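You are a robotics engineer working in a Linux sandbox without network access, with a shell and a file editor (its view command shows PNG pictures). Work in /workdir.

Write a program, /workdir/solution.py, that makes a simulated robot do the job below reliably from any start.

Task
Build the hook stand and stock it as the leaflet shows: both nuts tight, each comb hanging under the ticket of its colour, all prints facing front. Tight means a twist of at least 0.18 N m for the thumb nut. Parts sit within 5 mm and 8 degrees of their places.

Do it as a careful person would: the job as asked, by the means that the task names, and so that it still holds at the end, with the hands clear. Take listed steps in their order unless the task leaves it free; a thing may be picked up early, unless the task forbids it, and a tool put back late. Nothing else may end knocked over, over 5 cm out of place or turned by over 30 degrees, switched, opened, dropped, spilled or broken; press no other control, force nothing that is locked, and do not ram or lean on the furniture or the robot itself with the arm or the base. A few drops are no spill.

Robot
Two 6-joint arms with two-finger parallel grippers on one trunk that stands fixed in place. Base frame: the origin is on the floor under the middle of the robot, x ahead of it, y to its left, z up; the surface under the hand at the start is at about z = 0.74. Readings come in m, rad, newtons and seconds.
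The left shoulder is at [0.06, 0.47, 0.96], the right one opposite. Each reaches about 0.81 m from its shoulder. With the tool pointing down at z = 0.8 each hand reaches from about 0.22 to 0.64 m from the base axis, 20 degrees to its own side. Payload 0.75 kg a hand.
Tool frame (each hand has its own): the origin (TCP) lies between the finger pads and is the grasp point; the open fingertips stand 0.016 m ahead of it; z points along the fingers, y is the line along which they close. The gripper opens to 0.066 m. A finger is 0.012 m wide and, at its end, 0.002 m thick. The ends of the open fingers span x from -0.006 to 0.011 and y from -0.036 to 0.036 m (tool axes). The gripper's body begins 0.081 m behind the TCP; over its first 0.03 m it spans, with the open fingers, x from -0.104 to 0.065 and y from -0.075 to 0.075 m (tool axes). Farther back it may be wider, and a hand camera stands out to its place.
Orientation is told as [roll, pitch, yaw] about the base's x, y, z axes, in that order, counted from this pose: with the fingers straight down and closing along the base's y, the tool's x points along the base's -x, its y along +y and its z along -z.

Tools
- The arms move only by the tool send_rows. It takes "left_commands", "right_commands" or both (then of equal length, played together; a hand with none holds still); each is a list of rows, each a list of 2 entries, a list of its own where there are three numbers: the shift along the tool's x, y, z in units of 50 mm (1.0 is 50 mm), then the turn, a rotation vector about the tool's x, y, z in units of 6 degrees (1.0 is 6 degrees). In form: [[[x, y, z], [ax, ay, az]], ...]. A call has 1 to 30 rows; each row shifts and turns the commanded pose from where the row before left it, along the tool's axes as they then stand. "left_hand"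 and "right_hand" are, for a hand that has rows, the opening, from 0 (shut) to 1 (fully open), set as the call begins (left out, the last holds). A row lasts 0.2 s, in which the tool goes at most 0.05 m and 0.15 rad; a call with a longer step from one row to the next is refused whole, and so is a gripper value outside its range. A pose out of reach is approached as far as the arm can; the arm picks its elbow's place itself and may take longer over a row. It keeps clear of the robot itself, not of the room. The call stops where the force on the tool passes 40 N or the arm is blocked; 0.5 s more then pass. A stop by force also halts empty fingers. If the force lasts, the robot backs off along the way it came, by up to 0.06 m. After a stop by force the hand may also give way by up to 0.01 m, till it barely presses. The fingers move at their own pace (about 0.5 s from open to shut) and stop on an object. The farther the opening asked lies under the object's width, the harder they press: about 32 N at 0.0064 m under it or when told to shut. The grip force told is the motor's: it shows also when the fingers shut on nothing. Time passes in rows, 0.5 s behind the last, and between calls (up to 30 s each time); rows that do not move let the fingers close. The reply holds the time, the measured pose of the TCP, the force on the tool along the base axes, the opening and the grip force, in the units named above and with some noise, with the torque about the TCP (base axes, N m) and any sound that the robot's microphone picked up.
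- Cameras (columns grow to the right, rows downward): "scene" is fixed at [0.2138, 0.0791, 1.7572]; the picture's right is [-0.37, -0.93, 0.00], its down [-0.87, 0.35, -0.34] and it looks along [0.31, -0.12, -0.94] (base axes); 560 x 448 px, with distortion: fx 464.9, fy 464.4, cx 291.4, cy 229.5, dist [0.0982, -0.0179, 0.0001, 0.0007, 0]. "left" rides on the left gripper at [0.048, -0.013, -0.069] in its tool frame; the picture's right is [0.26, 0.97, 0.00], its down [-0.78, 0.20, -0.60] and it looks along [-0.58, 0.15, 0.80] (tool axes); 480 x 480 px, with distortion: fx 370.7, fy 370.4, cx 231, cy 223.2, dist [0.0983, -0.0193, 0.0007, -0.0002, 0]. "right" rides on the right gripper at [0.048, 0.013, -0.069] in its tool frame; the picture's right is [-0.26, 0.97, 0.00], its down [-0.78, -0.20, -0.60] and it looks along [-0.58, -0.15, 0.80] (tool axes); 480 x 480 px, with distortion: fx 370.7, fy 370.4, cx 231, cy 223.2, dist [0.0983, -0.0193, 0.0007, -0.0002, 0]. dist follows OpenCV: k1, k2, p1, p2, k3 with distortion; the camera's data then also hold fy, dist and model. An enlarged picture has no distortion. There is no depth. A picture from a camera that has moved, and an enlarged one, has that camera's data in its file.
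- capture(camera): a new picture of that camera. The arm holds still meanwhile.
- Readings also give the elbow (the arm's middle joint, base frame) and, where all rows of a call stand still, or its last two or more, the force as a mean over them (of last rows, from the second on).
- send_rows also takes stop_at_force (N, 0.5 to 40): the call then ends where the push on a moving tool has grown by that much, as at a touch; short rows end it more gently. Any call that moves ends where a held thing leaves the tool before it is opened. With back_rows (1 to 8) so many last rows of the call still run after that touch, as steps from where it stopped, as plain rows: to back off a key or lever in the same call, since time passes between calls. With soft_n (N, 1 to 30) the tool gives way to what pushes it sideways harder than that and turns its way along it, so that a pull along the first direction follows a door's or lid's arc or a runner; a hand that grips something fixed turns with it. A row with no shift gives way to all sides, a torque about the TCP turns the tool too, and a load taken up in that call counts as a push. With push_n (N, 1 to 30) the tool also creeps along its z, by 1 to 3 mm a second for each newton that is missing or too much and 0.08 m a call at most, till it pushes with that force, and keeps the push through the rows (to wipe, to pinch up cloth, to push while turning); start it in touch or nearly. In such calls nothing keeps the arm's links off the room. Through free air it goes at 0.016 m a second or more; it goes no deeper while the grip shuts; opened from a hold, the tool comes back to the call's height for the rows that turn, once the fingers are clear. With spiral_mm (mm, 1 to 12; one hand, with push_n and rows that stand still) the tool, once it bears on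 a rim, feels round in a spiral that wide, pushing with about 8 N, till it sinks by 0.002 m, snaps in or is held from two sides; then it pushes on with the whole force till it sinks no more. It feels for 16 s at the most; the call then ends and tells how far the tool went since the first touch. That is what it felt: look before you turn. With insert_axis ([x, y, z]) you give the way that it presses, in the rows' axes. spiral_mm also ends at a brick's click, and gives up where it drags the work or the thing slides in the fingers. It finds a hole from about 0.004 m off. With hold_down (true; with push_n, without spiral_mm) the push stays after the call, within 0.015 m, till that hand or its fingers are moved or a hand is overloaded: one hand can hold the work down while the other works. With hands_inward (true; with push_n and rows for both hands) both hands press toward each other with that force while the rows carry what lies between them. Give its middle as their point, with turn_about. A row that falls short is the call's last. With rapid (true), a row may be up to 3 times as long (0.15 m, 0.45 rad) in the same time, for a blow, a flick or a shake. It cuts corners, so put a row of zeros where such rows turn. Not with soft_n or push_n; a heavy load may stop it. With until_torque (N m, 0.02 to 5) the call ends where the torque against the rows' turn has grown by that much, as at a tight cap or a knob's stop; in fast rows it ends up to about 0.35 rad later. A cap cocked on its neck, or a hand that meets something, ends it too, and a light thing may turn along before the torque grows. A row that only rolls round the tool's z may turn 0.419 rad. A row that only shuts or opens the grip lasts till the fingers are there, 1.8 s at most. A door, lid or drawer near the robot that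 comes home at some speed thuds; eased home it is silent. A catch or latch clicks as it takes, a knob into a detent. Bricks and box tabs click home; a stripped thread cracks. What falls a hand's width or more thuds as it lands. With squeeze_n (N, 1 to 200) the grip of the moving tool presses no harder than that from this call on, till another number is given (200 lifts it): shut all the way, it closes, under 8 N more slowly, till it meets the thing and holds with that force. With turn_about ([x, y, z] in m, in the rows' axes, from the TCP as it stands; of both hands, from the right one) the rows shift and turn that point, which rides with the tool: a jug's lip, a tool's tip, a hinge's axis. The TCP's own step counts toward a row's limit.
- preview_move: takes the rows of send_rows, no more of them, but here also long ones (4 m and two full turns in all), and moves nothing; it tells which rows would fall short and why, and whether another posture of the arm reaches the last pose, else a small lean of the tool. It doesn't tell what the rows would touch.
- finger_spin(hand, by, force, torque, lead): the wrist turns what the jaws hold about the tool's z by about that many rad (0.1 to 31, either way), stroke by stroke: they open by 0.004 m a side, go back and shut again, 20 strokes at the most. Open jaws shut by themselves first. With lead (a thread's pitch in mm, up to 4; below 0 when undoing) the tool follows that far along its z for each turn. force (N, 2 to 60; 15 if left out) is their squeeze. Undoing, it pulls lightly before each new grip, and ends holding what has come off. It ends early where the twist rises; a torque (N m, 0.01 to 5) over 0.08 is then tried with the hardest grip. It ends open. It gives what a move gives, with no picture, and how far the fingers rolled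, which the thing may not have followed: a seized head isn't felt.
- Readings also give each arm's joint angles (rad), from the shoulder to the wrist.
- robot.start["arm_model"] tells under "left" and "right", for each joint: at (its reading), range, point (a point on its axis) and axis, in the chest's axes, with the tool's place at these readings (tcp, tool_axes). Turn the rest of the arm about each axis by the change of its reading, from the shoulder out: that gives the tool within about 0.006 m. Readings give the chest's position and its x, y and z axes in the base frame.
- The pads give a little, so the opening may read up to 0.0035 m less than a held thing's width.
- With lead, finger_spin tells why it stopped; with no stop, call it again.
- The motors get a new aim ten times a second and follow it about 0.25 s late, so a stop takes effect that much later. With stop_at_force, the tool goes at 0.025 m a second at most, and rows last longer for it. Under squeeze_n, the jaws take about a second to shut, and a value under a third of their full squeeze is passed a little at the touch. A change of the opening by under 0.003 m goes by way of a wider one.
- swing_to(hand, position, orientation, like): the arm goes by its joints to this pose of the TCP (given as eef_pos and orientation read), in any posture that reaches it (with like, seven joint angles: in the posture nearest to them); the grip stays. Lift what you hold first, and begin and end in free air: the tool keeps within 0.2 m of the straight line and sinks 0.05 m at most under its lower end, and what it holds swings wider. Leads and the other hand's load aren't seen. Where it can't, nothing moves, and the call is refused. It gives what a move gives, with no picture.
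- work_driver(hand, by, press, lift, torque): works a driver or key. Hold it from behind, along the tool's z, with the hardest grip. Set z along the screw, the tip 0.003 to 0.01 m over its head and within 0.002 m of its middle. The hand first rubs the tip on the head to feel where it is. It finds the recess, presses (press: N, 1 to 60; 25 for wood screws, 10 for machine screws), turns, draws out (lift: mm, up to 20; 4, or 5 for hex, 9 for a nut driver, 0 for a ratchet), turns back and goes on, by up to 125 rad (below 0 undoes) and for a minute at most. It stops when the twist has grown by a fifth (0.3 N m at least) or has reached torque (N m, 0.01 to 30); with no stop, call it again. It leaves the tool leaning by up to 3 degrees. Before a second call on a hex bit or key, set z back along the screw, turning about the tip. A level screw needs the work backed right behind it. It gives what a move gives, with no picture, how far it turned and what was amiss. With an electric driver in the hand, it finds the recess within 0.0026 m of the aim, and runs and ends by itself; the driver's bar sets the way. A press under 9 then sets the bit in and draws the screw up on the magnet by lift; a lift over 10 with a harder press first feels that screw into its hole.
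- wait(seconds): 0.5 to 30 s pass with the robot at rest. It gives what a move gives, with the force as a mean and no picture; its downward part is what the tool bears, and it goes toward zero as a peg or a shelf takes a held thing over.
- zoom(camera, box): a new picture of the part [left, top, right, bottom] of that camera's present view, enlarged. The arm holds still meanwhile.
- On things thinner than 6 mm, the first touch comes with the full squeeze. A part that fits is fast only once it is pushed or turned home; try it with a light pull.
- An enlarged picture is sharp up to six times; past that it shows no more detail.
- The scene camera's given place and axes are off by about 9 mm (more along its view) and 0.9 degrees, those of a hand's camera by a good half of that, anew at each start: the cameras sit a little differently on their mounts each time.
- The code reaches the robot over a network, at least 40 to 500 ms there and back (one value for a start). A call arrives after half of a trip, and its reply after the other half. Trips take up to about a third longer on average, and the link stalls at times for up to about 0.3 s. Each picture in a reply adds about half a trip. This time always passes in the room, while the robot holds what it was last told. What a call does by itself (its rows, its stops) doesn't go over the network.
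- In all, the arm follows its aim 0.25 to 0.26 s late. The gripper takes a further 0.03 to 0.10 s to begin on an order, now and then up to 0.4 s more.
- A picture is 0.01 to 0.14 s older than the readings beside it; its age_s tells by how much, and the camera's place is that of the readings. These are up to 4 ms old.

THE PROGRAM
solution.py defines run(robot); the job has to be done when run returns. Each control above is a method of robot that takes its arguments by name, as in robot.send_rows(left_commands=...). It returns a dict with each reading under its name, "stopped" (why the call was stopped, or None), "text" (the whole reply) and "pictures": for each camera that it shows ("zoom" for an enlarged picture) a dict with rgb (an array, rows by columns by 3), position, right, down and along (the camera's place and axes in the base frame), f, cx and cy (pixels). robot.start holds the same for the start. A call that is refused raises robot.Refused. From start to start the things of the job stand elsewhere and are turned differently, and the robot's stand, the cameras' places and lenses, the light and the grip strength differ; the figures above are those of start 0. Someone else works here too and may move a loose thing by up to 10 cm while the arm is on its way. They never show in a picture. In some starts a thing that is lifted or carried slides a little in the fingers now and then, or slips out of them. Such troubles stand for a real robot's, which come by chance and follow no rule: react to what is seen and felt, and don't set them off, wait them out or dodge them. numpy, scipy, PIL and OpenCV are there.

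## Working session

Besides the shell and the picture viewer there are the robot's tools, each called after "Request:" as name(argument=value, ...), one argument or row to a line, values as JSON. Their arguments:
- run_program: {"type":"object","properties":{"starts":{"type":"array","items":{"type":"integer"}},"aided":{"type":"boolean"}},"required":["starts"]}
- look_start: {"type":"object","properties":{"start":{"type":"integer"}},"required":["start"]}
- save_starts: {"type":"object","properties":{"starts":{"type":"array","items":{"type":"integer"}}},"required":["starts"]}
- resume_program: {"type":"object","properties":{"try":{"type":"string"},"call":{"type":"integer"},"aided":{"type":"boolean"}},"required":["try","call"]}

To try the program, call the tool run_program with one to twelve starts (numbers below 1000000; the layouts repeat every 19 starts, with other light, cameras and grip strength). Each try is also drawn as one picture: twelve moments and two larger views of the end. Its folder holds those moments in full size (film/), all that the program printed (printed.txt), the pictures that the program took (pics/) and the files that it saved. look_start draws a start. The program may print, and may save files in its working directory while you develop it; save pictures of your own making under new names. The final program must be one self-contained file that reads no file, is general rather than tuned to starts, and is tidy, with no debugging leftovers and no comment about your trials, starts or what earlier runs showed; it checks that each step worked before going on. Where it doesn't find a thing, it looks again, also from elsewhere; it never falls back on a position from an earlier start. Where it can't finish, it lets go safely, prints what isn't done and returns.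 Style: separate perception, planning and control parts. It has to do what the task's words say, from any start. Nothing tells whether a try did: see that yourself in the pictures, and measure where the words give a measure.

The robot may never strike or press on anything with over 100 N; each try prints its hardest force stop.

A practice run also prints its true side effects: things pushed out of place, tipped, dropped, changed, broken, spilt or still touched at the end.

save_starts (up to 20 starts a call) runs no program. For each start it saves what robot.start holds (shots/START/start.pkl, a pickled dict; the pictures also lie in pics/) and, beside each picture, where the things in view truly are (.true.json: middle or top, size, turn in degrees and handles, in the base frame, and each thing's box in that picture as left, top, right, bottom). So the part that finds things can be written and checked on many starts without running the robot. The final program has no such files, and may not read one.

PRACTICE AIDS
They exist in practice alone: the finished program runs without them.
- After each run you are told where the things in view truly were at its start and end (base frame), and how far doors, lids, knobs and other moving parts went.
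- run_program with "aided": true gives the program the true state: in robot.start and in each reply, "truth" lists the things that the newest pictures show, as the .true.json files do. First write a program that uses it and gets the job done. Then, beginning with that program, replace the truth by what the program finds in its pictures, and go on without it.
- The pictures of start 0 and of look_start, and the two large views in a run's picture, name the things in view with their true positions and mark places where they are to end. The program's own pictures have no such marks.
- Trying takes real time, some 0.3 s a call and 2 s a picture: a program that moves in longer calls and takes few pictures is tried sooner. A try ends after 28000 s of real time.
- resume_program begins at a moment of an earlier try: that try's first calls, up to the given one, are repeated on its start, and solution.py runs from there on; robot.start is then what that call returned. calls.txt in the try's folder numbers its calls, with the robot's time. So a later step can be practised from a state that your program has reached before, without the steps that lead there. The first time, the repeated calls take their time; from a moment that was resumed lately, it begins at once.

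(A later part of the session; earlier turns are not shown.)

```bash
cd /workdir; cat src/b_parts.py; cat dev/look.py
```

```text
# ======================================================================================
# The kit and the grippers, in millimetres. A part's x points to the stand's back, z up.
# ======================================================================================

TABLE_HEIGHT = 0.74
ROOM_GREY = np.array([150.0, 148.0, 138.0])
BLUE, STEEL, WHITE, CHROME = (62, 108, 160), (200, 203, 200), (195, 198, 194), (155, 155, 150)
HOLDER, MAT, WOOD, BOARD = (78, 80, 80), (100, 106, 108), (205, 190, 150), (250, 228, 180)
YELLOW, RED, BLACK, PAPER = (235, 205, 40), (160, 40, 36), (46, 46, 43), (235, 232, 220)
COLOURS = {"green": (25, 125, 65), "pink": (215, 105, 150), "orange": (225, 120, 45), "purple": (115, 65, 170)}
PALETTE = (BLUE, YELLOW, RED, *COLOURS.values())

PLATE_TOP, SOCKET_TOP, GROOVE_TOP, SLOT_TOP = 14.0, 44.0, 31.6, 23.9
POST_X, POST_Y, SLOT_X = 42.8, 150.0, -61.2
POST_LENGTH, STUD_TOP, BAR_HEIGHT = 135.0, 166.0, 20.0
NUT_HEIGHT, PITCH, THREAD_TURNS = 16.3, 1.0, 6.2
SEATS = dict(zip(COLOURS, (102.0, 34.0, -34.0, -102.0)))
RIBS = (-120, -84, -52, -16, 16, 52, 84, 120)
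HOOK_FLOOR, HOOK_TOP, HOOK_LEG = 2.0, 13.1, 26.9
WIRE_Z, WIRE_BEND, WIRE_TIP = -18.8, -70.0, (-83.5, 0.0, -14.3)
CARD_HEIGHT, HOLE_LOW, HOLE_TOP = 110.0, 81.0, 92.0
COMB_X = -50.0
SIGN_LEAN = 17 * DEG  # keeps the gripper's body off the combs while the sign goes in
MAT_TOP, RAIL_X, RAIL_TOP = 6.0, -0.3, 46.1

# Places in the kit's frame, which lies on the table between the two mats.
TABLE_FRONT, TABLE_END, MAT_X, MATS_Y = -165, -500, (-110, 214.2), ((200.3, 405), (-414.7, -210.4))
UPRIGHT_HOLDERS = ((185, 245), (185, 305))
TICKET_HOLDERS = ((-5, 240), (75, 240), (-5, 310), (75, 310))
COMB_HOLDERS = ((179.8, -335), (99.8, -255), (179.8, -255), (99.8, -335))
HOOK_HOLDERS = (-233, -285, -337, -389)
PANEL_HOLDER, SIGN_HOLDER = (50, 380), (-85, 275)


def base_shape():
    plate = Solid([(x * (72.5 - cut), y * (170 - cut), z) for x in (-1, 1) for y in (-1, 1)
                   for cut, z in ((0.6, 2.5), (0, 3.1), (0, PLATE_TOP - 1.2), (1.2, PLATE_TOP))], BLUE)
    solids = [plate, box(span(58), span(155), (0, 2.5), BLACK, edges=False)]
    for y in (POST_Y, -POST_Y):
        solids += pocket((POST_X, y), (10.45, 10.45), 3.8, (PLATE_TOP, SOCKET_TOP), (1.3, 2.4), BLUE)
    solids += pocket((POST_X, 0), (2.05, 135.7), 3.8, (PLATE_TOP, GROOVE_TOP), (1.2, 2.4), BLUE, ends=False)
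    return Shape(solids + pocket((SLOT_X, 0), (2.4, 60.5), 3.9, (PLATE_TOP, SLOT_TOP), (1.4, 2.2), BLUE))


def bar_shape():
    ribs = [prism([(y - 1.5, 20), (y + 1.5, 20), (y + 1.5, 21.2), (y + 0.4, 23), (y - 0.4, 23), (y - 1.5, 21.2)],
                  0, span(9), STEEL) for y in RIBS]
    holes = [(circle(4.4, (0, y, BAR_HEIGHT))[::-1], UP, (30, 45, 60)) for y in (POST_Y, -POST_Y)]
    return Shape([box(span(9.9), span(164), (0, BAR_HEIGHT), BLUE)] + ribs, holes)


def nut_shape():
    angles = (np.arange(8) + 0.5) * np.pi / 4
    grip = prism(np.column_stack([np.cos(angles), np.sin(angles)]) * 14.1, 2, (4.3, NUT_HEIGHT), RED, smooth=np.pi)
    return Shape([grip, rod((0, 0, 0), (0, 0, 4.3), 9, RED)],
                 [(circle(3.2, (0, 0, NUT_HEIGHT), 8)[::-1], UP, (50, 25, 22))])


def hook_shape():
    legs = [prism([(side * 13.4, 0), (side * 10.4, 0), (side * 10.4, 3 - drop), (side * 12.4, -drop),
                   (side * 13.4, -drop)], 1, span(14), WHITE) for side, drop in ((-1, HOOK_LEG), (1, 12))]
    bend = WIRE_BEND, 0, WIRE_Z
    wire = [rod((-13.4, 0, WIRE_Z), bend, 1.9, CHROME), rod(bend, WIRE_TIP, 1.9, CHROME)]
    return Shape([box(span(13.4), span(14), (0, HOOK_FLOOR), WHITE)] + legs + wire
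                 + pocket((0, 0), (1.9, 10.4), 3.4, (HOOK_FLOOR, HOOK_TOP), (1.25, 2.15), WHITE))


def comb_shape(colour):
    card, knee = span(1.15), HOLE_TOP - 3
    solids = [box(card, span(26), (0, HOLE_LOW), colour), box(card, span(26), (HOLE_TOP, CARD_HEIGHT), colour),
              box((-5, -1.15), span(15), (12, 71), colour, edges=False)]
    for side in (-1, 1):
        solids.append(box(card, (side * 5.5, side * 26), (HOLE_LOW, knee), colour))
        solids.append(prism([(side * 26, knee), (side * 5.5, knee), (side * 2.5, HOLE_TOP), (side * 26, HOLE_TOP)],
                            0, card, colour))
    return Shape(solids)


def ticket_shape(colour):
    return Shape([box(span(1.4), span(23), (13.7, 41), colour), box(span(1.4), span(10), (0, 13.7), colour)])


def holder(middle, half, wall, top):
    return pocket(middle, half, wall, (MAT_TOP, top), (0.01, 0.01), HOLDER)


def left_mat_shape():
    solids = [box(MAT_X, MATS_Y[0], (0, MAT_TOP), MAT)]
    for middle in UPRIGHT_HOLDERS:
        solids += holder(middle, (11.2, 11.2), 2.8, 26)
    for middle in TICKET_HOLDERS:
        solids += holder(middle, (2.2, 11.2), 2.7, 16.1)
    return Shape(solids + holder(SIGN_HOLDER, (2.4, 61), 2.9, 15.8) + holder(PANEL_HOLDER, (132.2, 1.9), 2.8, 32))


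def right_mat_shape():
    solids = [box(MAT_X, MATS_Y[1], (0, MAT_TOP), MAT),
              box(span(9.5, RAIL_X), (-406.6, -215.3), (MAT_TOP, RAIL_TOP - 0.6), HOLDER)]
    for middle in COMB_HOLDERS:
        solids += holder(middle, (1.8, 27.2), 2.7, 21.2)
    return Shape(solids)


def finger_shape(side):
    """One finger in the tool's axes, with its tip's inner face at y = 0."""
    blade = Solid([(x, side * y, 16) for x in (-1.3, 8.7) for y in (-0.1, 1.3)]
                  + [(x, side * y, -28) for x in (-17.2, 17.4) for y in (4.4, 21.1)], BLACK)
    neck = Solid([(x, side * y, -28) for x in (-17.2, 17.4) for y in (4.4, 21.1)]
                 + [(x, side * y, -40) for x in (-22.5, 27) for y in (5.5, 26)], BLACK, edges=False)
    return Shape([blade, neck, box((-26, 27), (side * 5.5, side * 26), (-70, -40), BLACK, edges=False)])


def hand_shape(side):
    plain = {"colour": BLACK, "edges": False}
    return Shape([box((-21, 20), span(76), (-102, -68), **plain), box((-30, 30), span(42), (-102, -68), **plain),
                  box((-36, 22), span(22), (-135, -80), **plain), box((-108, -36), span(23), (-138, -86), **plain),
                  box(span(33), span(33), (-215, -135), **plain), box((41, 66), span(13, -side * 16), (-94, -69), **plain)])


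SHAPES = {
    "base": base_shape(), "bar": bar_shape(), "nut": nut_shape(), "hook": hook_shape(),
    "upright": Shape([box(span(9.95), span(9.95), (0, POST_LENGTH), STEEL),
                      rod((0, 0, POST_LENGTH), (0, 0, STUD_TOP - 1), 2.9, STEEL)]),
    "panel": Shape([box(span(1.5), span(131), (0, 132), BOARD)]),
    "sign": Shape([box(span(2), span(60), (0, 35.8), YELLOW)]),
    **{f"{name} comb": comb_shape(colour) for name, colour in COLOURS.items()},
    **{f"{name} ticket": ticket_shape(colour) for name, colour in COLOURS.items()},
    "left mat": left_mat_shape(), "right mat": right_mat_shape(),
    "left hand": hand_shape(1), "right hand": hand_shape(-1),
    "first finger": finger_shape(1), "second finger": finger_shape(-1),
    "upper arm": Shape([box((-85, 30), span(35), (-30, 335), BLACK, edges=False)]),
    "forearm": Shape([box(span(30), span(38), (-30, 330), BLACK, edges=False)]),
    "table": Shape([box((TABLE_FRONT, 470), (TABLE_END, 1200), (-30, 0), WOOD, edges=False)]),
    "keep out": Shape([prism([(250, 0), (480, 0), (480, 290), (415, 290)], 1, (-360, 340), PAPER),
                       box((470, 520), span(900), (0, 900), PAPER), box((-200, 470), (535, 900), (0, 110), PAPER),
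                       box((-200, 470), (-900, -560), (0, 110), PAPER)]),
    "head room": Shape([box(span(72), span(72), (80, 200), BLACK)]),
    "platform": Shape([box((-300, 180), span(600), (600, 835), BLACK)]),
}

X, Y = np.eye(3)[:2]
PINCH = np.array([3.2, 0.0, 11.0]) * MM

# Where the fingertips can pinch a part: the point, the line along which they close, the width there, and a cost.
Site = namedtuple("Site", "point axis width cost")
# What the job needs to know of a kind of part: its sites, the points that go in first, how many turns about z
# leave it as it is, and how much it minds being held off its balance.
Kind = namedtuple("Kind", "sites tips turns weight")
KINDS = {
    "base": Kind([Site((POST_X, y, 22), X, 11.7, 0.0) for y in (-115, -60, 0, 60, 115)]
                 + [Site((POST_X, y, 24.5), about_y(lean * DEG) @ X, 15, 1.5) for y in (-115, -60, 60, 115)
                    for lean in (-20, 20)]
                 + [Site((SLOT_X, y, 21), X, 12.6, 0.2) for y in (-45, 0, 45)]
                 + [Site((POST_X, y, z), axis, 28.5, cost) for y in (POST_Y, -POST_Y)
                    for z, axis, cost in ((32, X, 0.0), (40.5, Y, 0.8))],
                 [(0, 170, 0), (0, -170, 0)], 1, 0.0),
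    "upright": Kind([Site((0, 0, z), axis, 20, cost) for z, cost in ((122, 0.0), (100, 0.1)) for axis in (X, Y)],
                    [(0, 0, 0)], 4, 1.0),
    "panel": Kind([Site((0, y, 118), X, 3, 0.0) for y in (-50, -25, 0, 25, 50)], [(0, 131, 0), (0, -131, 0)], 1, 1.0),
    "bar": Kind([Site((0, y, 12), X, 19.8, 0.0) for y in (-34, 0, 34)], [(0, POST_Y, 0), (0, -POST_Y, 0)], 2, 1.5),
    "nut": Kind([Site((0, 0, 11.5), about_z(k * 45 * DEG) @ X, 27.5, 0.0) for k in range(4)], [(0, 0, 0)], 8, 0.0),
    "hook": Kind([Site((0, 0, -2), X, 26.8, 0.0), Site((0, 0, 9.5), Y, 27.6, 0.1)]
                 + [Site((0, y, -4), X, 26.8, 0.2) for y in (8, -8)], [(0, 14, -12), (0, -14, -12)], 1, 0.1),
    "comb": Kind([Site((0, y, 101), X, 2.3, 0.0) for y in (-15, 15)] + [Site((0, 0, 101), Y, 52, 0.6)],
                 [(0, 0, 86.5)], 1, 0.1),
    "ticket": Kind([Site((0, 0, 31), X, 2.8, 0.0), Site((0, 0, 32), Y, 46, 0.5)], [(0, 10, 0), (0, -10, 0)], 1, 0.0),
    "sign": Kind([Site((0, y, 30), X, 4, abs(y) / 60) for y in range(-44, 45, 8)], [(0, 60, 0), (0, -60, 0)], 1, 0.2),
}
FLAT = ("panel", "comb", "ticket", "sign")


class Part(Frame):
    """A part of the kit. Its place is None while it is held or lost.

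    It is seated once it was seen to sit well; a nut, once it was felt to be tight.
    """

    def __init__(self, name):
        super().__init__(name, np.eye(4), None, SHAPES[name])
        self.colour, _, self.kind = name.rpartition(" ")
        self.tips = np.array(KINDS[self.kind].tips) * MM
        self.turns = [at(yaw=360 * k / KINDS[self.kind].turns) for k in range(KINDS[self.kind].turns)]
        self.place, self.seated = None, False
        self.lies = []
        for T in sorted(self.shape.resting_poses(), key=tilt_of):
            if all((T @ turn)[2, :3] @ known[2, :3] < 0.99 for known in self.lies for turn in self.turns):
                self.lies.append(T)

    @property
    def tight(self):
        return self.kind == "nut" and self.seated


class Missing(Trouble):
    def __init__(self, part):
        super().__init__(f"the {part.name} is not where it should be")
        self.part = part


class Moved(Trouble):
    """A part was found a little way off, so the move has to be planned anew."""


class Place:
    """Where a part can sit. Its way leads from the seat into free air, in the parent's axes.

    The part is caught as long as it is less than depth along that way; play is its room there, against a slot's.
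    It may be let go or turned once it is less than enough along the way.
    Where the hand cannot bring a part all the way, rest is the place that it slips into when it is let go.
    """

    def __init__(self, parent, seat, depth=0.0, way=None, colour="", play=1.0, rest=None, enough=None):
        self.parent, self.seat, self.depth, self.colour, self.play = parent, seat, depth * MM, colour, play
        self.rest, self.enough = rest, (enough or min(3, depth / 4)) * MM
        self.way = np.array([(0, 0, 0), *(way or [(0, 0, depth + 20)])]) * MM
        self.marks = np.append(0, np.cumsum(np.linalg.norm(np.diff(self.way, axis=0), axis=1)))
        self.length = self.marks[-1]

    def offset(self, distance):
        """The shift from the seat at this distance along the way, in the base's axes."""
        shift = np.array([np.interp(distance, self.marks, axis) for axis in self.way.T])
        return self.parent.world[:3, :3] @ (shift + min(distance, 0) * unit(self.way[1]))

    def pose(self, distance=0.0):
        return shifted(self.parent.world @ self.seat, self.offset(distance))

    def turned(self, seat):
        """The same place for a part that sits in it like this."""
        place = copy.copy(self)
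        place.seat = seat
        return place

    def progress(self, part):
        """How far along the way the part's tips are."""
        tip, distances = part.tips.mean(0), np.arange(-0.01, self.length, 0.25 * MM)
        shift = self.parent.world[:3, :3].T @ (apply(part.world, tip) - apply(self.pose(), tip))
        way = np.column_stack([np.interp(distances, self.marks, axis) for axis in self.way.T])
        way += np.minimum(distances, 0)[:, None] * unit(self.way[1])
        return distances[np.linalg.norm(way - shift, axis=1).argmin()]

    def misfit(self, part):
        """Distance and angle between a part and the seat, in the best of its equal turns."""
        seats = [self.pose() @ turn for turn in part.turns]
        turn, seat = min(((gap_between(seat, part.world)[1], seat) for seat in seats), key=lambda entry: entry[0])
        points = part.tips if part.kind == "comb" else np.vstack([part.tips, part.shape.middle])
        return np.linalg.norm(apply(seat, points) - apply(part.world, points), axis=1).max(), turn

    def holds(self, part, slack=1.0):
        """Whether a part sits here as it should."""
        if part.kind == "nut":
            return part.tight
        shift, turn = self.misfit(part)
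        rise = abs(part.world[2, 3] - self.pose()[2, 3])
        lean = 7.5 * DEG if part.kind in ("ticket", "sign") else 6 * DEG
        return bool(shift < 4.0 * MM * slack and rise < 2.5 * MM * slack and turn < lean * slack)


class World:
    """The table with the kit on it, as far as it is known."""
    NAMES = ["base", "upright", "upright", "panel", "bar", "nut", "nut", "hook", "hook", "hook", "hook",
             *(f"{colour} {kind}" for kind in ("comb", "ticket") for colour in COLOURS), "sign"]
    STEPS = ["base", "upright", "panel", "bar", "nut", "hook", "comb", "ticket", "sign"]

    def __init__(self):
        self.table = Frame("table", pose(UP * TABLE_HEIGHT), None, SHAPES["table"])
        self.mats = [Frame(name, np.eye(4), self.table, SHAPES[name]) for name in ("left mat", "right mat")]
        self.bounds = [Frame("keep out", np.eye(4), self.table, SHAPES["keep out"]),
                       Frame("platform", np.eye(4), None, SHAPES["platform"])]
        self.parts = [Part(name) for name in self.NAMES]
        self.base = self.parts[0]

    def of_kind(self, kind):
        return [part for part in self.parts if part.kind == kind]

    def known(self):
        return [part for part in self.parts if all(link.parent for link in part.chain() if link in self.parts)]

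    def things(self):
        """All that has a known place and can be seen."""
        return [self.table] + self.mats + self.known()

    def load(self, carrier):
        return [part for part in self.parts if part.parent is carrier]

    def burden(self, part):
        """The parts that have to come off before this one can be taken out."""
        above = {"upright": "bar", "panel": "bar", "bar": "nut"}.get(part.kind) if part.parent is self.base else None
        return self.load(part) + [other for other in self.of_kind(above) if self.on_stand(other)]

    def on_stand(self, part):
        return self.base in part.chain()[1:]

    def ground(self, point):
        """The height of the table, mat or base plate under a point."""
        x, y, _ = apply(inv(self.table.world), point) / MM
        height = MAT_TOP * any(MAT_X[0] < x < MAT_X[1] and low < y < high for low, high in MATS_Y)
        if self.base.parent and (np.abs(apply(inv(self.base.world), point)) < self.base.shape.high)[:2].all():
            height = PLATE_TOP
        return TABLE_HEIGHT + height * MM

    def put(self, part, place, T=None):
        """Notes a part's place. On the stand, its axes are those of its equal turns that face the front."""
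        part.parent, part.place, part.seated = place.parent, place, False
        part.world = place.pose() if T is None else T
        if place.parent is not self.table:
            part.local = min((part.local @ turn for turn in part.turns), key=lambda local: abs(yaw_of(local)))

    def spot(self, T):
        """The place of a part that lies loose in this pose."""
        return Place(self.table, inv(self.table.world) @ T)

    def lay(self, part, T):
        self.put(part, self.spot(T))

    @staticmethod
    def settle(part):
        """A part that is seen within a hair of its seat's height rests on that seat."""
        if part.place and part.place.depth:
            rise = part.local[2, 3] - part.place.seat[2, 3]
            part.local = shifted(part.local, -UP * rise * (abs(rise) < 2 * MM))

    def lose(self, part):
        """Notes that a part's place is unknown; only the base keeps its load."""
        for other in self.load(part) if part is not self.base else ():
            self.lose(other)
        part.parent, part.place, part.seated = None, None, False

    def holders(self, kind):
        """The places in which parts of this kind come; a hook can also wait on its rail the other way round."""
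        seats, depth = {
            "upright": ([at(*spot, MAT_TOP) for spot in UPRIGHT_HOLDERS], 20),
            "panel": ([at(*PANEL_HOLDER, MAT_TOP, 90)], 26),
            "hook": ([at(RAIL_X, y, RAIL_TOP, yaw) for yaw in (0, 180) for y in HOOK_HOLDERS], 27),
            "comb": ([at(*spot, MAT_TOP) @ pose(rotation=about_y(-1.5 * DEG)) for spot in COMB_HOLDERS], 15.2),
            "ticket": ([at(*spot, MAT_TOP) for spot in TICKET_HOLDERS], 10.1),
            "sign": ([at(*SIGN_HOLDER, MAT_TOP)], 9.8),
        }.get(kind, ([], 0))
        return [Place(self.table, seat, depth) for seat in seats]

    def targets(self, kind):
        """The places of this kind on the stand, from left to right; None where what carries them is missing."""
        base = self.base
        if kind == "sign":
            slot = Place(base, at(SLOT_X, 0, PLATE_TOP), SLOT_TOP - PLATE_TOP)
            leaning = at(SLOT_X + 0.2, 0, PLATE_TOP + 4) @ pose(rotation=about_y(-SIGN_LEAN))
            return [Place(base, leaning, 6.4, [(0, 0, 12), (-12, 0, 34)], rest=slot, enough=5.2)]
        if kind in ("upright", "panel", "bar"):
            return {
                "upright": [Place(base, at(POST_X, y, PLATE_TOP), SOCKET_TOP - PLATE_TOP) for y in (POST_Y, -POST_Y)],
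                "panel": [Place(base, at(POST_X, 0, PLATE_TOP), GROOVE_TOP - PLATE_TOP, [(0, 0, 38), (-36, 0, 42)])],
                "bar": [Place(base, at(POST_X, 0, PLATE_TOP + POST_LENGTH), STUD_TOP - POST_LENGTH)],
            }[kind]
        carrier = {"nut": "upright", "hook": "bar", "comb": "hook", "ticket": "hook"}[kind]
        carriers = [place and self.sitting(place, carrier) for place in self.targets(carrier)]
        if kind == "nut":
            seat, depth = at(0, 0, POST_LENGTH + BAR_HEIGHT), STUD_TOP - POST_LENGTH - BAR_HEIGHT
            return [upright and Place(upright, seat, depth, enough=depth - 2) for upright in carriers]
        if kind == "hook":
            way = [(0, 0, 16), (-2, 0, 24), (-2, 0, 45)]
            return [carriers[0] and Place(carriers[0], at(0, y, BAR_HEIGHT), 12, way) for y in SEATS.values()]
        if kind == "ticket":
            return [hook and Place(hook, at(0, 0, HOOK_FLOOR), HOOK_TOP - HOOK_FLOOR, colour=colour)
                    for hook, colour in zip(carriers, COLOURS)]
        seat, tip, rise = at(COMB_X, 0, WIRE_Z + 1.9 - HOLE_TOP), WIRE_TIP[0] - COMB_X, WIRE_TIP[2] - WIRE_Z
        way = [(-3, 0, 3.4), (WIRE_BEND - COMB_X, 0, 3.4), (tip, 0, 3.4 + rise), (tip - 22, 0, 3.4 + rise)]
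        return [hook and Place(hook, seat, 4.6 - tip, way, colour, 2.2, enough=5.1)
                for hook, colour in zip(carriers, COLOURS)]

    def finished(self, base_pose):
        """A world like this one in which the stand is complete."""
        world = World()
        world.table.local = self.table.local
        world.lay(world.base, base_pose)
        for kind in self.STEPS[1:]:
            for part, place in zip(world.of_kind(kind), world.targets(kind)):
                world.put(part, place)
        return world

    def sitting(self, place, kind):
        """The part of this kind that was put into a place, if any."""
        for part in self.of_kind(kind):
            if part.place and part.place.depth and part.parent is place.parent:
                if gap_between(part.place.seat, place.seat)[0] < 10 * MM:
                    return part
        return None

    def home(self, place, kind):
        """The part that fills a place as it should, if any."""
        part = self.sitting(place, kind)
        return part if part and part.seated and part.colour == place.colour else None

    def vacancies(self, kind):
        """The holders and places on the stand in which no part of this kind sits."""
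        places = self.holders(kind) + (self.targets(kind) if self.base.parent and kind != "base" else [])
        return [place for place in places if place and not self.sitting(place, kind)]
"""python3 dev/look.py RUN N [N...]: redo measurement N and draw it"""
from base0 import *
globals().update({k:v for k,v in dev().items() if k[:2]!='__'})
def load_look(run,n):
    d=sorted(glob.glob(f'/workdir/runs/{run}*'))[0]
    job,views,focus,scale=undump(f'{d}/look{int(n):03d}.pkl'); DEV['job']=job
    return job,views,focus,scale
if __name__=='__main__':
    ims=[]
    for n in sys.argv[2:]:
        job,views,focus,scale=load_look(sys.argv[1],n)
        if scale is None:
            job.eyes.search(views,focus); fit=Fit(views,job.world.things()[1:],job.eyes.scenery(),{v.camera:doubt(1e-3,1e-3) for v in views}); fit.refine((1,))
        else: fit=job.eyes.measure(views,focus,scale)
        ims+=[draw(v,fit.edges) for v in views]
    sheet(ims,'pics/a.png',min(4,len(ims)) if len(ims)!=6 else 3)
```

```bash
cd /workdir; cat src/d_eyes.py src/h_job.py
```

```text
# ======================================================================================
# Perception: keeping the world up to date with the robot's cameras
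# ======================================================================================

class Eyes:
    """Takes pictures and measures from them where the kit, its parts and the hands are."""
    SEEN, SURE, CERTAIN, FIELD = 0.4, 0.55, 0.7, 0.13

    def __init__(self, robot, world, arms):
        self.robot, self.world, self.arms = robot, world, arms
        pictures = robot.start["pictures"]
        self.scene_camera = Frame("scene camera", camera_pose(pictures["scene"]))
        self.lenses = {arm: View(pictures[arm.side], arm.camera) for arm in arms}
        self.lenses[None] = View(pictures["scene"], self.scene_camera)

    def scenery(self):
        return self.world.things() + [frame for arm in self.arms for frame in arm.body]

    def take(self, arm, reply):
        picture = next(iter(reply["pictures"].values()))
        if arm:
            arm.read_picture(picture)
        return View(picture, self.lenses[arm].camera)

    def capture(self, arm=None):
        """A whole picture of a hand's camera, or of the scene camera."""
        return self.take(arm, self.robot.capture(camera=arm.side if arm else "scene"))

    def box(self, arm, point, field):
        """The part of a camera's picture that shows a field of this width round a point."""
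        lens = self.lenses[arm]
        depth = max(apply(inv(lens.camera.world), point)[2], 0.02)
        half = np.clip(field / depth * lens.focal[0] / lens.size[1], 1 / 6, 1) * lens.size / 2
        middle = np.clip(lens.project(point), half, lens.size - half)
        return np.concatenate([middle - half, middle + half])

    def zooms(self, arm, points, field):
        """Enlarged pictures that together show those of the points which the camera can see."""
        views = []
        for point in points:
            if self.lenses[arm].shows(point) and not any(view.shows(point, 60) for view in views):
                box = np.round(self.box(arm, point, field)).astype(int).tolist()
                views.append(self.take(arm, self.robot.zoom(camera=arm.side if arm else "scene", box=box)))
        return views

    def foreseen(self, arm, points):
        """Views, without pictures, like those that enlarging these points would give."""
        lens, views = self.lenses[arm], []
        for point in points:
            if lens.shows(point) and not any(view.shows(point, 60) for view in views):
                box, view = self.box(arm, point, self.FIELD), copy.copy(lens)
                times = lens.size[0] / (box[2] - box[0])
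                view.focal, view.centre = lens.focal * times, (lens.centre - box[:2]) * times
                view.field = lens.flats(box.reshape(2, 2))
                views.append(view)
        return views

    def doubt_of(self, part, scale=1.0):
        """How far a part may be from where it was last known: in the fingers, in a place, or lying loose."""
        spin = np.array([0, 0, 15 * (part.kind == "nut")])
        if part.place is None:
            turn = spin + (1.2, 2.0 * scale, 1.2)
            return doubt(np.multiply((1.5, 0.5, 1.5), scale), turn, inv(part.local) @ pose(PINCH))
        if part.place.depth:
            sway = np.array([0.8, 0.8, 0]) * (part.kind == "bar")
            resting = part.seated or part.parent is self.world.table
            rocking = min(1.5, MM / (resting * np.ptp(part.tips[:, 1]) / 2 + 1e-6) / DEG)
            turn = spin + np.multiply((rocking, 1.5, rocking), scale)
            return doubt((sway + 0.7) * scale, turn, pose(part.tips.mean(0)))
        level = inv(part.world) @ pose(apply(part.world, part.shape.balance))
        shift = 2.5 * scale
        turn = spin[2] or shift * MM / part.shape.radius / DEG
        if tilt_of(part.world) < 3 * DEG:
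            return doubt((shift, shift, 0.2), (0.1, 0.1, turn), level)
        return doubt((shift, shift, 2.5), (5, 5, 1.5 * turn), level)

    def measure(self, views, focus=(), scale=1.0):
        """Fits the hands that took these views and the parts in focus to all that stands firm."""
        world = self.world
        arms = [arm for arm in self.arms if any(view.camera is arm.camera for view in views)]
        firm = [part for part in world.known() if part.place and (part.place.depth or part is world.base)]
        firm = [part for part in firm if any(Fit.in_sight(view, part) for view in views)]
        loose = [part for part in focus if part not in firm or scale > 1]
        free = {part: self.doubt_of(part, 0.4 if part is world.base else 1.0) for part in firm}
        free.update({arm.hand: arm.calibration.uncertainty(arm.joints) for arm in arms})
        free.update({part: self.doubt_of(part, scale) for part in loose})
        if not free:
            raise Trouble("nothing known is in sight")
        order = [world.base] * (world.base in firm and world.base not in loose) + [arm.hand for arm in arms]
        order += [part for part in focus[::-1] if part in free and part not in order]
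        before = {frame: frame.local for frame in free}
        fit = fit_in_turn(views, world.mats + list(dict.fromkeys(firm + loose)), self.scenery(), free, order)
        fit.seen = {part: fit.support(part) for part in {*focus, *firm}}
        for arm in arms:
            self.learn(arm, fit, [view for view in views if view.camera is arm.camera])
        for part in fit.seen:
            if not (part in focus or part is world.base) or not self.convinces(part, fit.seen[part]):
                part.local = before[part]
            world.settle(part)
        return fit

    def convinces(self, part, support):
        """A part that is felt between the fingers need not be seen as well as others."""
        return support >= (self.SEEN if part.place else 0.25)

    def learn(self, arm, fit, views):
        support = max(fit.support(view=view) for view in views)
        if support > 0.3:
            sure = fit.spread(arm.hand, self.world.table, np.zeros(3)) < Calibration.NOISE * 1.5
            arm.calibration.learn(arm.joints, arm.hand.world, support > 0.45 and sure.all())
        arm.place_frames()

    def sight(self, views, part, carrier=None, or_at=None):
        """Measures a part, and what is to carry it; tells whether the part was seen.

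        If it does not quite fit where it should be, it is sought more widely, and round another pose as well.
        """
        starts = [part.local] + ([] if or_at is None else [inv(part.parent.world) @ or_at])
        fit = self.measure(views, [part] + [carrier] * (carrier is not None))
        stand = [other for other in fit.seen if other is not part and self.world.base in other.chain()]
        for group, least in ((stand, 0.3), ([carrier] * (carrier is not None), 0.2)):
            counts = [fit.count(other) for other in group]
            if sum(counts) > 100 and np.average([fit.seen[other] for other in group], weights=counts) < least:
                raise Missing(self.world.base if group is stand else carrier)
        best, local, enough = fit.seen[part], part.local, self.SURE if or_at is None else self.CERTAIN
        for part.local in starts:
            if best < enough and (support := self.measure(views, [part], 3.5).seen[part]) > best + 0.06:
                best, local = support, part.local
        part.local = local
        return self.convinces(part, best)

    def follow(self, part, least):
        """Looks for a long loose part, with all that it carries, round its last place; tells whether it was seen so well."""
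        last = part.world
        if self.search(self.zooms(None, [last[:3, 3]], 0.56), part, last) > least:
            return True
        self.world.lay(part, last)
        return False

    @staticmethod
    def find_mount(arm, views):
        """Finds the camera's place on the hand from the open fingers; tells how well the worse one fits.

        The fingers alone are dark in all views, so they stand out in the brightest mix of these.
        """
        mix, free, results = copy.copy(views[0]), {arm.camera: doubt(3.3, 0.4)}, []
        mix.image = np.max([view.image for view in views], 0)
        for shift in itertools.product((-7, 0, 7), (-7, 0, 7), range(-14, 15, 7)):
            arm.camera.local = shifted(arm.told_mount, np.multiply(shift, MM))
            fit = Fit([mix], arm.fingers, arm.fingers, free).solve()
            results.append((min(map(fit.support, arm.fingers)), arm.camera.local[:3, 3]))
        arm.camera.local = pose(max(results, key=lambda result: result[0])[1], arm.told_mount[:3, :3])
        return min(map(Fit(views, arm.fingers, arm.fingers, free).solve().support, arm.fingers))

    def calibrate(self, arm, looks):
        """Finds the camera's place on the hand, then the arm's errors from each look; tells whether all that fits."""
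        if self.find_mount(arm, [view for view, _ in looks]) < self.SEEN:
            return False
        now, supports = arm.joints, []
        for view, arm.joints in looks:
            arm.place_frames()
            supports.append(self.measure([view]).support(view=view))
        arm.joints = now
        arm.place_frames()
        return np.median(supports) > 0.45

    def kit_guesses(self, view):
        """The likeliest poses of the kit, by the look of its two grey mats on the wooden table."""
        def warmth(colours):
            return np.float32(tones(colours).imag + 0.35 * np.log(colours.mean(-1) + 12))

        def grid(xs, ys):
            return np.stack(np.meshgrid(np.arange(*xs, 5 * MM), np.arange(*ys, 5 * MM), 0.0), -1)[:, :, 0]

        table, found = self.world.table, []
        ground, around = grid((0, 1.1), (-0.9, 0.9)) + UP * TABLE_HEIGHT, grid((-0.17, 0.27), (-0.5, 0.5))
        seen = warmth(view.sample(view.project(ground)))
        for yaw in range(-12, 13, 3):
            table.local = pose((0.42, 0, TABLE_HEIGHT), about_z(yaw * DEG))
            x, y, _ = np.moveaxis(around @ about_z(yaw * DEG) / MM, -1, 0)
            near = np.min([np.max([MAT_X[0] - x, x - MAT_X[1], low - y, y - high], 0) for low, high in MATS_Y], 0) < 35
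            rays = apply(inv(view.camera.world), around[near] + table.local[:3, 3])
            expected = warmth(Caster(view.camera.world, self.world.things()).cast(rays[:, :2] / rays[:, 2:])[1])
            pattern = np.zeros(near.shape, np.float32)
            pattern[near] = expected - expected.mean()
            scores = cv2.matchTemplate(seen, pattern, cv2.TM_CCORR)
            for row, column in np.argwhere(scores == cv2.dilate(scores, np.ones((9, 9)))):
                found.append((scores[row, column], pose(ground[row, column] - around[0, 0], about_z(yaw * DEG))))
        return distinct(found, 5, 0.03, 5 * DEG)

    def find_kit(self):
        """Finds the mats with what stands on them, and sets the scene camera right by them."""
        view, world, camera = self.capture(), self.world, self.scene_camera.local
        for kind in KINDS:
            for part, place in zip(world.of_kind(kind), world.holders(kind)):
                world.put(part, place)
        subjects, results = world.things()[1:], []
        free = {world.table: doubt((8, 8, 0.01), (0.01, 0.01, 1.5)), self.scene_camera: doubt((6, 6, 9), 0.7)}
        for world.table.local in self.kit_guesses(view):
            fit = Fit([view], subjects, self.scenery(), free).solve()
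            results.append((fit.support(), fit.state()))
            self.scene_camera.local = camera
        support, state = max(results, key=lambda result: result[0])
        if support < self.SEEN:
            raise Trouble("the kit's mats were not found")
        fit.restore(state)
        views = self.overview()
        Fit(views, subjects, self.scenery(), {self.scene_camera: doubt(4, 0.3)}).solve()
        return views

    def overview(self):
        """Enlarged pictures of the whole work place."""
        spots = apply(self.world.table.world, np.array([(40, 330, 20), (40, -10, 0), (30, -340, 20)]) * MM)
        return [view for spot in spots for view in self.zooms(None, [spot], 0.52)]

    def colour_shares(self, views, part, colours):
        """For each colour, how many pixels of the part's place show it, and how many pixels that place has."""
        pixels = []
        for view in views:
            rows, columns = np.nonzero(cv2.erode(silhouette(view, [(part.shape, part.world)]), np.ones((3, 3))))
            spots = np.column_stack([columns, rows])[::1 + len(rows) // 300]
            if len(spots):
                (own, paint), (scene, _) = (Caster(view.camera.world, things).cast(view.flats(spots))
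                                            for things in ([part], self.scenery()))
                spots = spots[(own < 8) & (own < scene + MM) & (likeness(paint, part.shape.colour) > 0)]
                pixels.append(view.image[spots[:, 1], spots[:, 0]] * colour_gain(view, self.scenery()))
        pixels = np.vstack([np.zeros((0, 3)), *pixels])
        return np.array([(likeness(pixels, colour) > 0).sum() for colour in colours]), len(pixels)

    def colours_place(self, views, part):
        """Whether a part's colour fills its place in a holder, though shade may hide its edges."""
        (count,), total = self.colour_shares(views, part, [part.shape.colour])
        return bool(part.place.depth and part.colour) and count > 0.5 * total > 10

    def check_holders(self, views):
        """Sorts out which colour stands in which holder, and which holders are empty."""
        world = self.world
        for kind in ("comb", "ticket"):
            parts = world.of_kind(kind)
            places = [part.place for part in parts]
            counts = [self.colour_shares(views, part, COLOURS.values()) for part in parts]
            shares = np.array([count / (total + 10) for count, total in counts])
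            order = max(itertools.permutations(range(len(parts))), key=lambda row: shares[row, range(len(row))].sum())
            for part, index in zip(parts, order):
                world.put(part, places[index])
        for part in world.known():
            if self.absent(views, part):
                world.lose(part)

    def absent(self, views, part):
        """Whether these views should show a part at its place and do not."""
        fit = Fit(views, [part], self.scenery(), {part: self.doubt_of(part)}).solve()
        absent = fit.count() > 10 and fit.support() < self.SEEN
        if absent or part.place.depth:
            fit.restore(fit.priors)
        return absent

    def close_up(self, part):
        """Enlarged pictures of the scene camera that show a part."""
        return self.zooms(None, [apply(part.world, part.shape.middle)], max(3.5 * part.shape.radius, self.FIELD))

    def search(self, views, part, like=None):
        """Looks for a part wherever it may sit or lie in these views, or only turned like a given pose.

        Tells how well the best find fits them.
        """
        world, found = self.world, [(0.0, None, None)]
        world.lose(part)
        maps = [self.evidence(view, part) for view in views]

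        def candidates():
            yield [place.rest or place for place in world.vacancies(part.kind)]
            for lies in [part.lies[:1]] if part is world.base else [part.lies[:1], part.lies[1:]]:
                poses = [T for view, evidence in zip(views, maps)
                         for T in sightings(view, evidence, part.shape, lies, world.ground)]
                poses = poses if like is None else [T for T in [like, *poses] if gap_between(like, T)[1] < 90 * DEG]
                yield [world.spot(T) for T in poses]

        for places in candidates():
            for place in places:
                world.put(part, place)
                if all((earlier.misfit(part) > np.array([5 * MM, 9 * DEG])).any() for _, earlier, _ in found[1:]):
                    found.append((self.likelihood(views, part), place, part.world))
            world.lose(part)
            if part.kind != "hook" and max(entry[0] for entry in found) > self.CERTAIN:
                break
        score, place, T = max(found, key=lambda entry: entry[0])
        if score:
            world.put(part, place if place.depth else world.spot(T), T)
        return score

    def likelihood(self, views, part):
        """Fits a part to the views near its place; tells from 0 to 1 how well its edges and its colour show there."""
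        fit = Fit(views, [part], self.scenery(), {part: self.doubt_of(part, 2.0)}).solve()
        if fit.support() < self.SEEN:
            return 0.0
        (count,), total = self.colour_shares(views, part, [part.shape.colour])
        return fit.support() * min(1, fit.count() / 30) * min(1, 0.5 + count / total) if count > 0.2 * total else 0.0

    def locate(self, views, part):
        """Searches these views of the scene camera; for a small part, enlargements of what could be that part."""
        if part.shape.radius < 0.1:
            self.world.lose(part)
            found = [[view.on_level(blob, TABLE_HEIGHT + 10 * MM)
                      for blob in blobs(view, self.evidence(view, part), part.shape)] for view in views]
            spots = [spot for group in itertools.zip_longest(*found) for spot in group if spot is not None]
            views = self.zooms(None, spots[:5], max(3.5 * part.shape.radius, self.FIELD))
        return self.search(views, part)

    def evidence(self, view, part):
        """Where the picture has the part's colour on the table without a known thing to account for it."""
        world = self.world
        evidence = likeness(view.image * colour_gain(view, self.scenery()), part.shape.colour)
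        known = [thing for thing in self.scenery() if thing is not world.table and thing not in world.mats]
        alike = [thing for thing in known if likeness(thing.shape.colour, part.shape.colour) > 0]
        hidden = silhouette(view, [(thing.shape, thing.world) for thing in known]) > 0
        evidence[hidden] = np.maximum(evidence[hidden], -0.15)
        evidence[cv2.dilate(silhouette(view, [(thing.shape, thing.world) for thing in alike]), np.ones((5, 5))) > 0] = -0.3
        pixels = np.stack(np.meshgrid(*map(np.arange, view.size)), -1)
        x, y, _ = np.moveaxis(apply(inv(world.table.world), view.on_level(pixels, TABLE_HEIGHT + 10 * MM)) / MM, -1, 0)
        evidence[(x < TABLE_FRONT - 10) | (x > 265) | (y < TABLE_END - 5) | (y > 530)] = -0.3
        return np.float32(evidence)


# ======================================================================================
# The job
# ======================================================================================

class Job:
    """Goes through the leaflet's steps. After a mishap it frees the hands, looks round and carries on from there."""
    MOST_STEPS, MOST_MISHAPS_IN_A_ROW, MOST_LOADED_SLIDES, MOST_TIDYINGS = 130, 9, 4, 6

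    def __init__(self, robot):
        self.world, self.arms = World(), [Arm(robot, side) for side in ("left", "right")]
        self.eyes = Eyes(robot, self.world, self.arms)
        self.planner = Planner(self.world, self.arms, self.eyes)
        self.hands = Hands(self.world, self.arms, self.eyes, self.planner)
        self.mishaps = Trouble, robot.Refused
        self.move, self.doubted, self.in_a_row = None, set(), 0
        self.surveyed, self.uncalibrated, self.looked, self.inspected = False, list(self.arms), False, False
        self.loaded_slides = self.tidyings = 0

    def survey(self):
        world, eyes = self.world, self.eyes
        for arm in self.arms:
            arm.follow([self.planner.parking(arm)], width=arm.FULL_WIDTH)
        views = eyes.find_kit()
        eyes.check_holders(views)
        for part in world.parts:
            if not part.parent and eyes.locate(views, part) < eyes.SURE:
                self.doubted.add(part)
        self.surveyed = True

    def calibrate(self, arm):
        looks = []
        for T in self.planner.inspections(arm):
            self.hands.travel(arm, T, arm.FULL_WIDTH)
            looks.append((self.eyes.capture(arm), arm.joints))
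        seen = self.eyes.calibrate(arm, looks)
        self.hands.park([arm])
        if not seen:
            raise Trouble(f"the {arm.side} hand's camera does not see the kit")
        self.uncalibrated.remove(arm)

    def follow_base(self):
        """Finds where the base stands now; the arms make way for the scene camera only as far as they must."""
        free = [arm for arm in self.arms if not arm.held]
        for arms, least in (([], self.eyes.SURE), (free, self.eyes.SURE), (self.arms, self.eyes.SEEN)):
            self.hands.park(arms)
            if self.eyes.follow(self.world.base, least):
                return
        raise Missing(self.world.base)

    def look_round(self):
        """Checks the base, the loose parts and the doubted ones with the hands away, and looks for what is lost."""
        world, eyes = self.world, self.eyes
        if world.base.parent:
            self.follow_base()
        self.hands.park(self.arms)
        if world.base in self.doubted and not world.load(world.base):
            world.lose(world.base)
        views, unsure = eyes.overview(), []
        for part in world.known():
            if not part.place.depth and part is not world.base and eyes.absent(eyes.close_up(part), part):
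                world.lose(part)
            elif part.place.depth and part in self.doubted and not part.tight:
                unsure += [part] * (eyes.absent(views, part) or (world.on_stand(part) and not part.seated))
        self.review(unsure)
        lost = [part for part in world.parts if not part.parent]
        for part in lost:
            if eyes.locate(views, part) < eyes.SURE:
                self.look_closer(part)
                views = eyes.overview()
        self.review([part for part in lost if world.on_stand(part)])
        self.doubted, self.looked = set(), True

    def review(self, parts):
        """Looks with all cameras at how parts sit in their places, and at what they carry.

        A part that is not seen there is lost, unless what rests on it is still in place.
        """
        world, eyes, lookers, views = self.world, self.eyes, [], []
        parts = set(parts)
        for part in world.parts:
            parts.update(world.burden(part) if part in parts else ())
        parts = [part for part in world.parts if part in parts and not part.tight]
        if not parts:
            return
        points = [apply(part.world, part.shape.middle) for part in parts]
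        for arm in self.arms:
            if (T := self.planner.vantage(arm, parts)) is not None:
                self.hands.travel(arm, T, arm.FULL_WIDTH)
                lookers.append(arm)
        for arm in lookers:
            views += [eyes.capture(arm)] + eyes.zooms(arm, points, 0.2)
        views += eyes.zooms(None, points, 0.2)
        seen = eyes.measure(views, parts[::-1]).seen
        for part in parts[::-1]:
            if world.burden(part):
                part.seated = True
            elif seen[part] < eyes.SEEN and not eyes.sight(views, part):
                world.lose(part)
            else:
                part.seated = part.place.holds(part, 1.25 if part.seated else 1.0)
        self.hands.park(self.arms)

    def look_closer(self, part):
        """Looks for a part with the hands' cameras: first where it may have been glimpsed, then all over."""
        world, eyes = self.world, self.eyes
        glimpse = part.parent and part.place.turned(part.local)
        for arm, point in self.planner.rounds(glimpse and apply(part.world, part.shape.middle)):
            T = self.planner.overlook(arm, point)
            if T is not None:
                self.hands.travel(arm, T, arm.FULL_WIDTH)
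                view = eyes.capture(arm)
                world.lose(part)
                eyes.measure([view])
                if eyes.search([view], part) > eyes.SURE:
                    break
                world.lose(part)
        if glimpse and not part.parent:
            world.put(part, glimpse)
        self.hands.park(self.arms)

    def base_astray(self):
        """Whether the base has to be slid; once it carries parts, only if it is far off, and not over and over."""
        base, goal = self.world.base, self.planner.base_goal()
        if not self.world.load(base):
            return not self.hands.near(base.world, goal)
        return not self.hands.near(base.world, goal, 3.0) and self.loaded_slides < self.MOST_LOADED_SLIDES

    def move_base(self):
        world, planner, eyes = self.world, self.planner, self.eyes
        if not self.looked:
            return self.look_round()
        self.loaded_slides += bool(world.load(world.base))
        if move := planner.clearing(planner.base_way()):
            return self.carry(move)
        moves, way = planner.slide(planner.base_way())
        self.move = moves[0]
        self.hands.slide(moves, way)
        views = eyes.zooms(None, [world.base.world[:3, 3]], 0.45) + [eyes.capture(move.arm) for move in moves]
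        if eyes.measure(views, [world.base], 3.0).seen[world.base] < eyes.SEEN:
            raise Missing(world.base)

    def carry(self, move):
        self.move = move
        self.hands.carry(move)
        self.looked = self.inspected = False

    def open_places(self):
        """The leaflet's places that are not yet properly filled, in order, each with the parts that may fill it."""
        world = self.world
        for kind in world.STEPS[1:]:
            places = world.targets(kind)[::-1 if kind in ("upright", "ticket") else 1]
            homes = [place and world.home(place, kind) for place in places]
            for i, place in enumerate(places):
                if not homes[i]:
                    sitting = [place and world.sitting(place, kind) for place in places]
                    taken = sitting if kind == "nut" else homes[:i]
                    parts = [part for part in world.of_kind(kind) if part not in taken]
                    parts = [sitting[i]] if sitting[i] else parts
                    yield kind, place, {part: 1.5 * (part in homes) for part in parts
                                        if part.parent and place and part.colour == place.colour}

    def fill(self, kind, place, parts):
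        moves = [move._replace(cost=move.cost + extra) for part, extra in parts.items()
                 if (move := self.planner.route(part, [place]))]
        if not moves:
            self.doubted.update(parts)
            raise Trouble(f"no {kind} can be brought to its place")
        self.carry(min(moves, key=lambda move: move.cost))

    def inspect(self):
        """Looks the finished stand over; what no longer sits well has to be done again."""
        self.follow_base()
        self.hands.park(self.arms)
        self.review([part for part in self.world.parts if part.kind in ("hook", "sign")])
        self.inspected = True

    def advance(self):
        """Does the next thing that is to be done; tells whether there was one."""
        world = self.world
        self.hands.disengage(self.move)
        if not self.surveyed:
            self.survey()
        elif self.uncalibrated:
            self.calibrate(self.uncalibrated[0])
        elif self.move and self.move.arm.held:
            self.follow_base()
            self.move = self.planner.unloading(self.move, self.in_a_row < 2)
            self.hands.deliver(self.move)
        elif self.doubted:
            self.look_round()
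        elif not world.base.parent:
            raise Missing(world.base)
        elif opening := next(self.open_places(), None):
            if not world.load(world.base) and self.tidyings < self.MOST_TIDYINGS and (move := self.planner.tidying()):
                self.tidyings += 1
                self.carry(move)
            elif self.base_astray():
                self.move_base()
            else:
                self.fill(*opening)
            self.in_a_row = 0
        elif not self.inspected:
            self.inspect()
        else:
            return False
        return True

    def note(self, mishap):
        print(f"Mishap: {mishap}.")
        self.in_a_row += 1
        if not isinstance(mishap, Moved):
            self.doubted.update([self.world.base, getattr(mishap, "part", self.world.base)])
            if self.move:
                self.doubted.update(link for link in [self.move.part, *self.move.place.parent.chain()]
                                    if link in self.world.parts)
                self.planner.failed.append(self.move)

    def work(self):
        for _ in range(self.MOST_STEPS):
            try:
                if not self.advance():
                    return
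            except self.mishaps as mishap:
                self.note(mishap)
                if self.in_a_row > self.MOST_MISHAPS_IN_A_ROW:
                    return

    def leave(self):
        """Puts down what is still held, takes the hands away and tells what is not done."""
        steps = [lambda: self.hands.disengage(self.move)]
        if self.move and self.move.arm.held:
            steps.append(lambda: self.move.arm.held and self.hands.deliver(self.planner.unloading(self.move, False)))
        for step in steps + [lambda arm=arm: self.hands.park([arm]) for arm in self.arms]:
            try:
                step()
            except self.mishaps as mishap:
                print(f"Mishap: {mishap}.")
        missing = [kind for kind, _, _ in self.open_places()]
        print("Not in place: " + ", ".join(missing) + "." if missing else "The stand is built and stocked.")


def run(robot):
    job = Job(robot)
    try:
        job.work()
    finally:
        job.leave()
```

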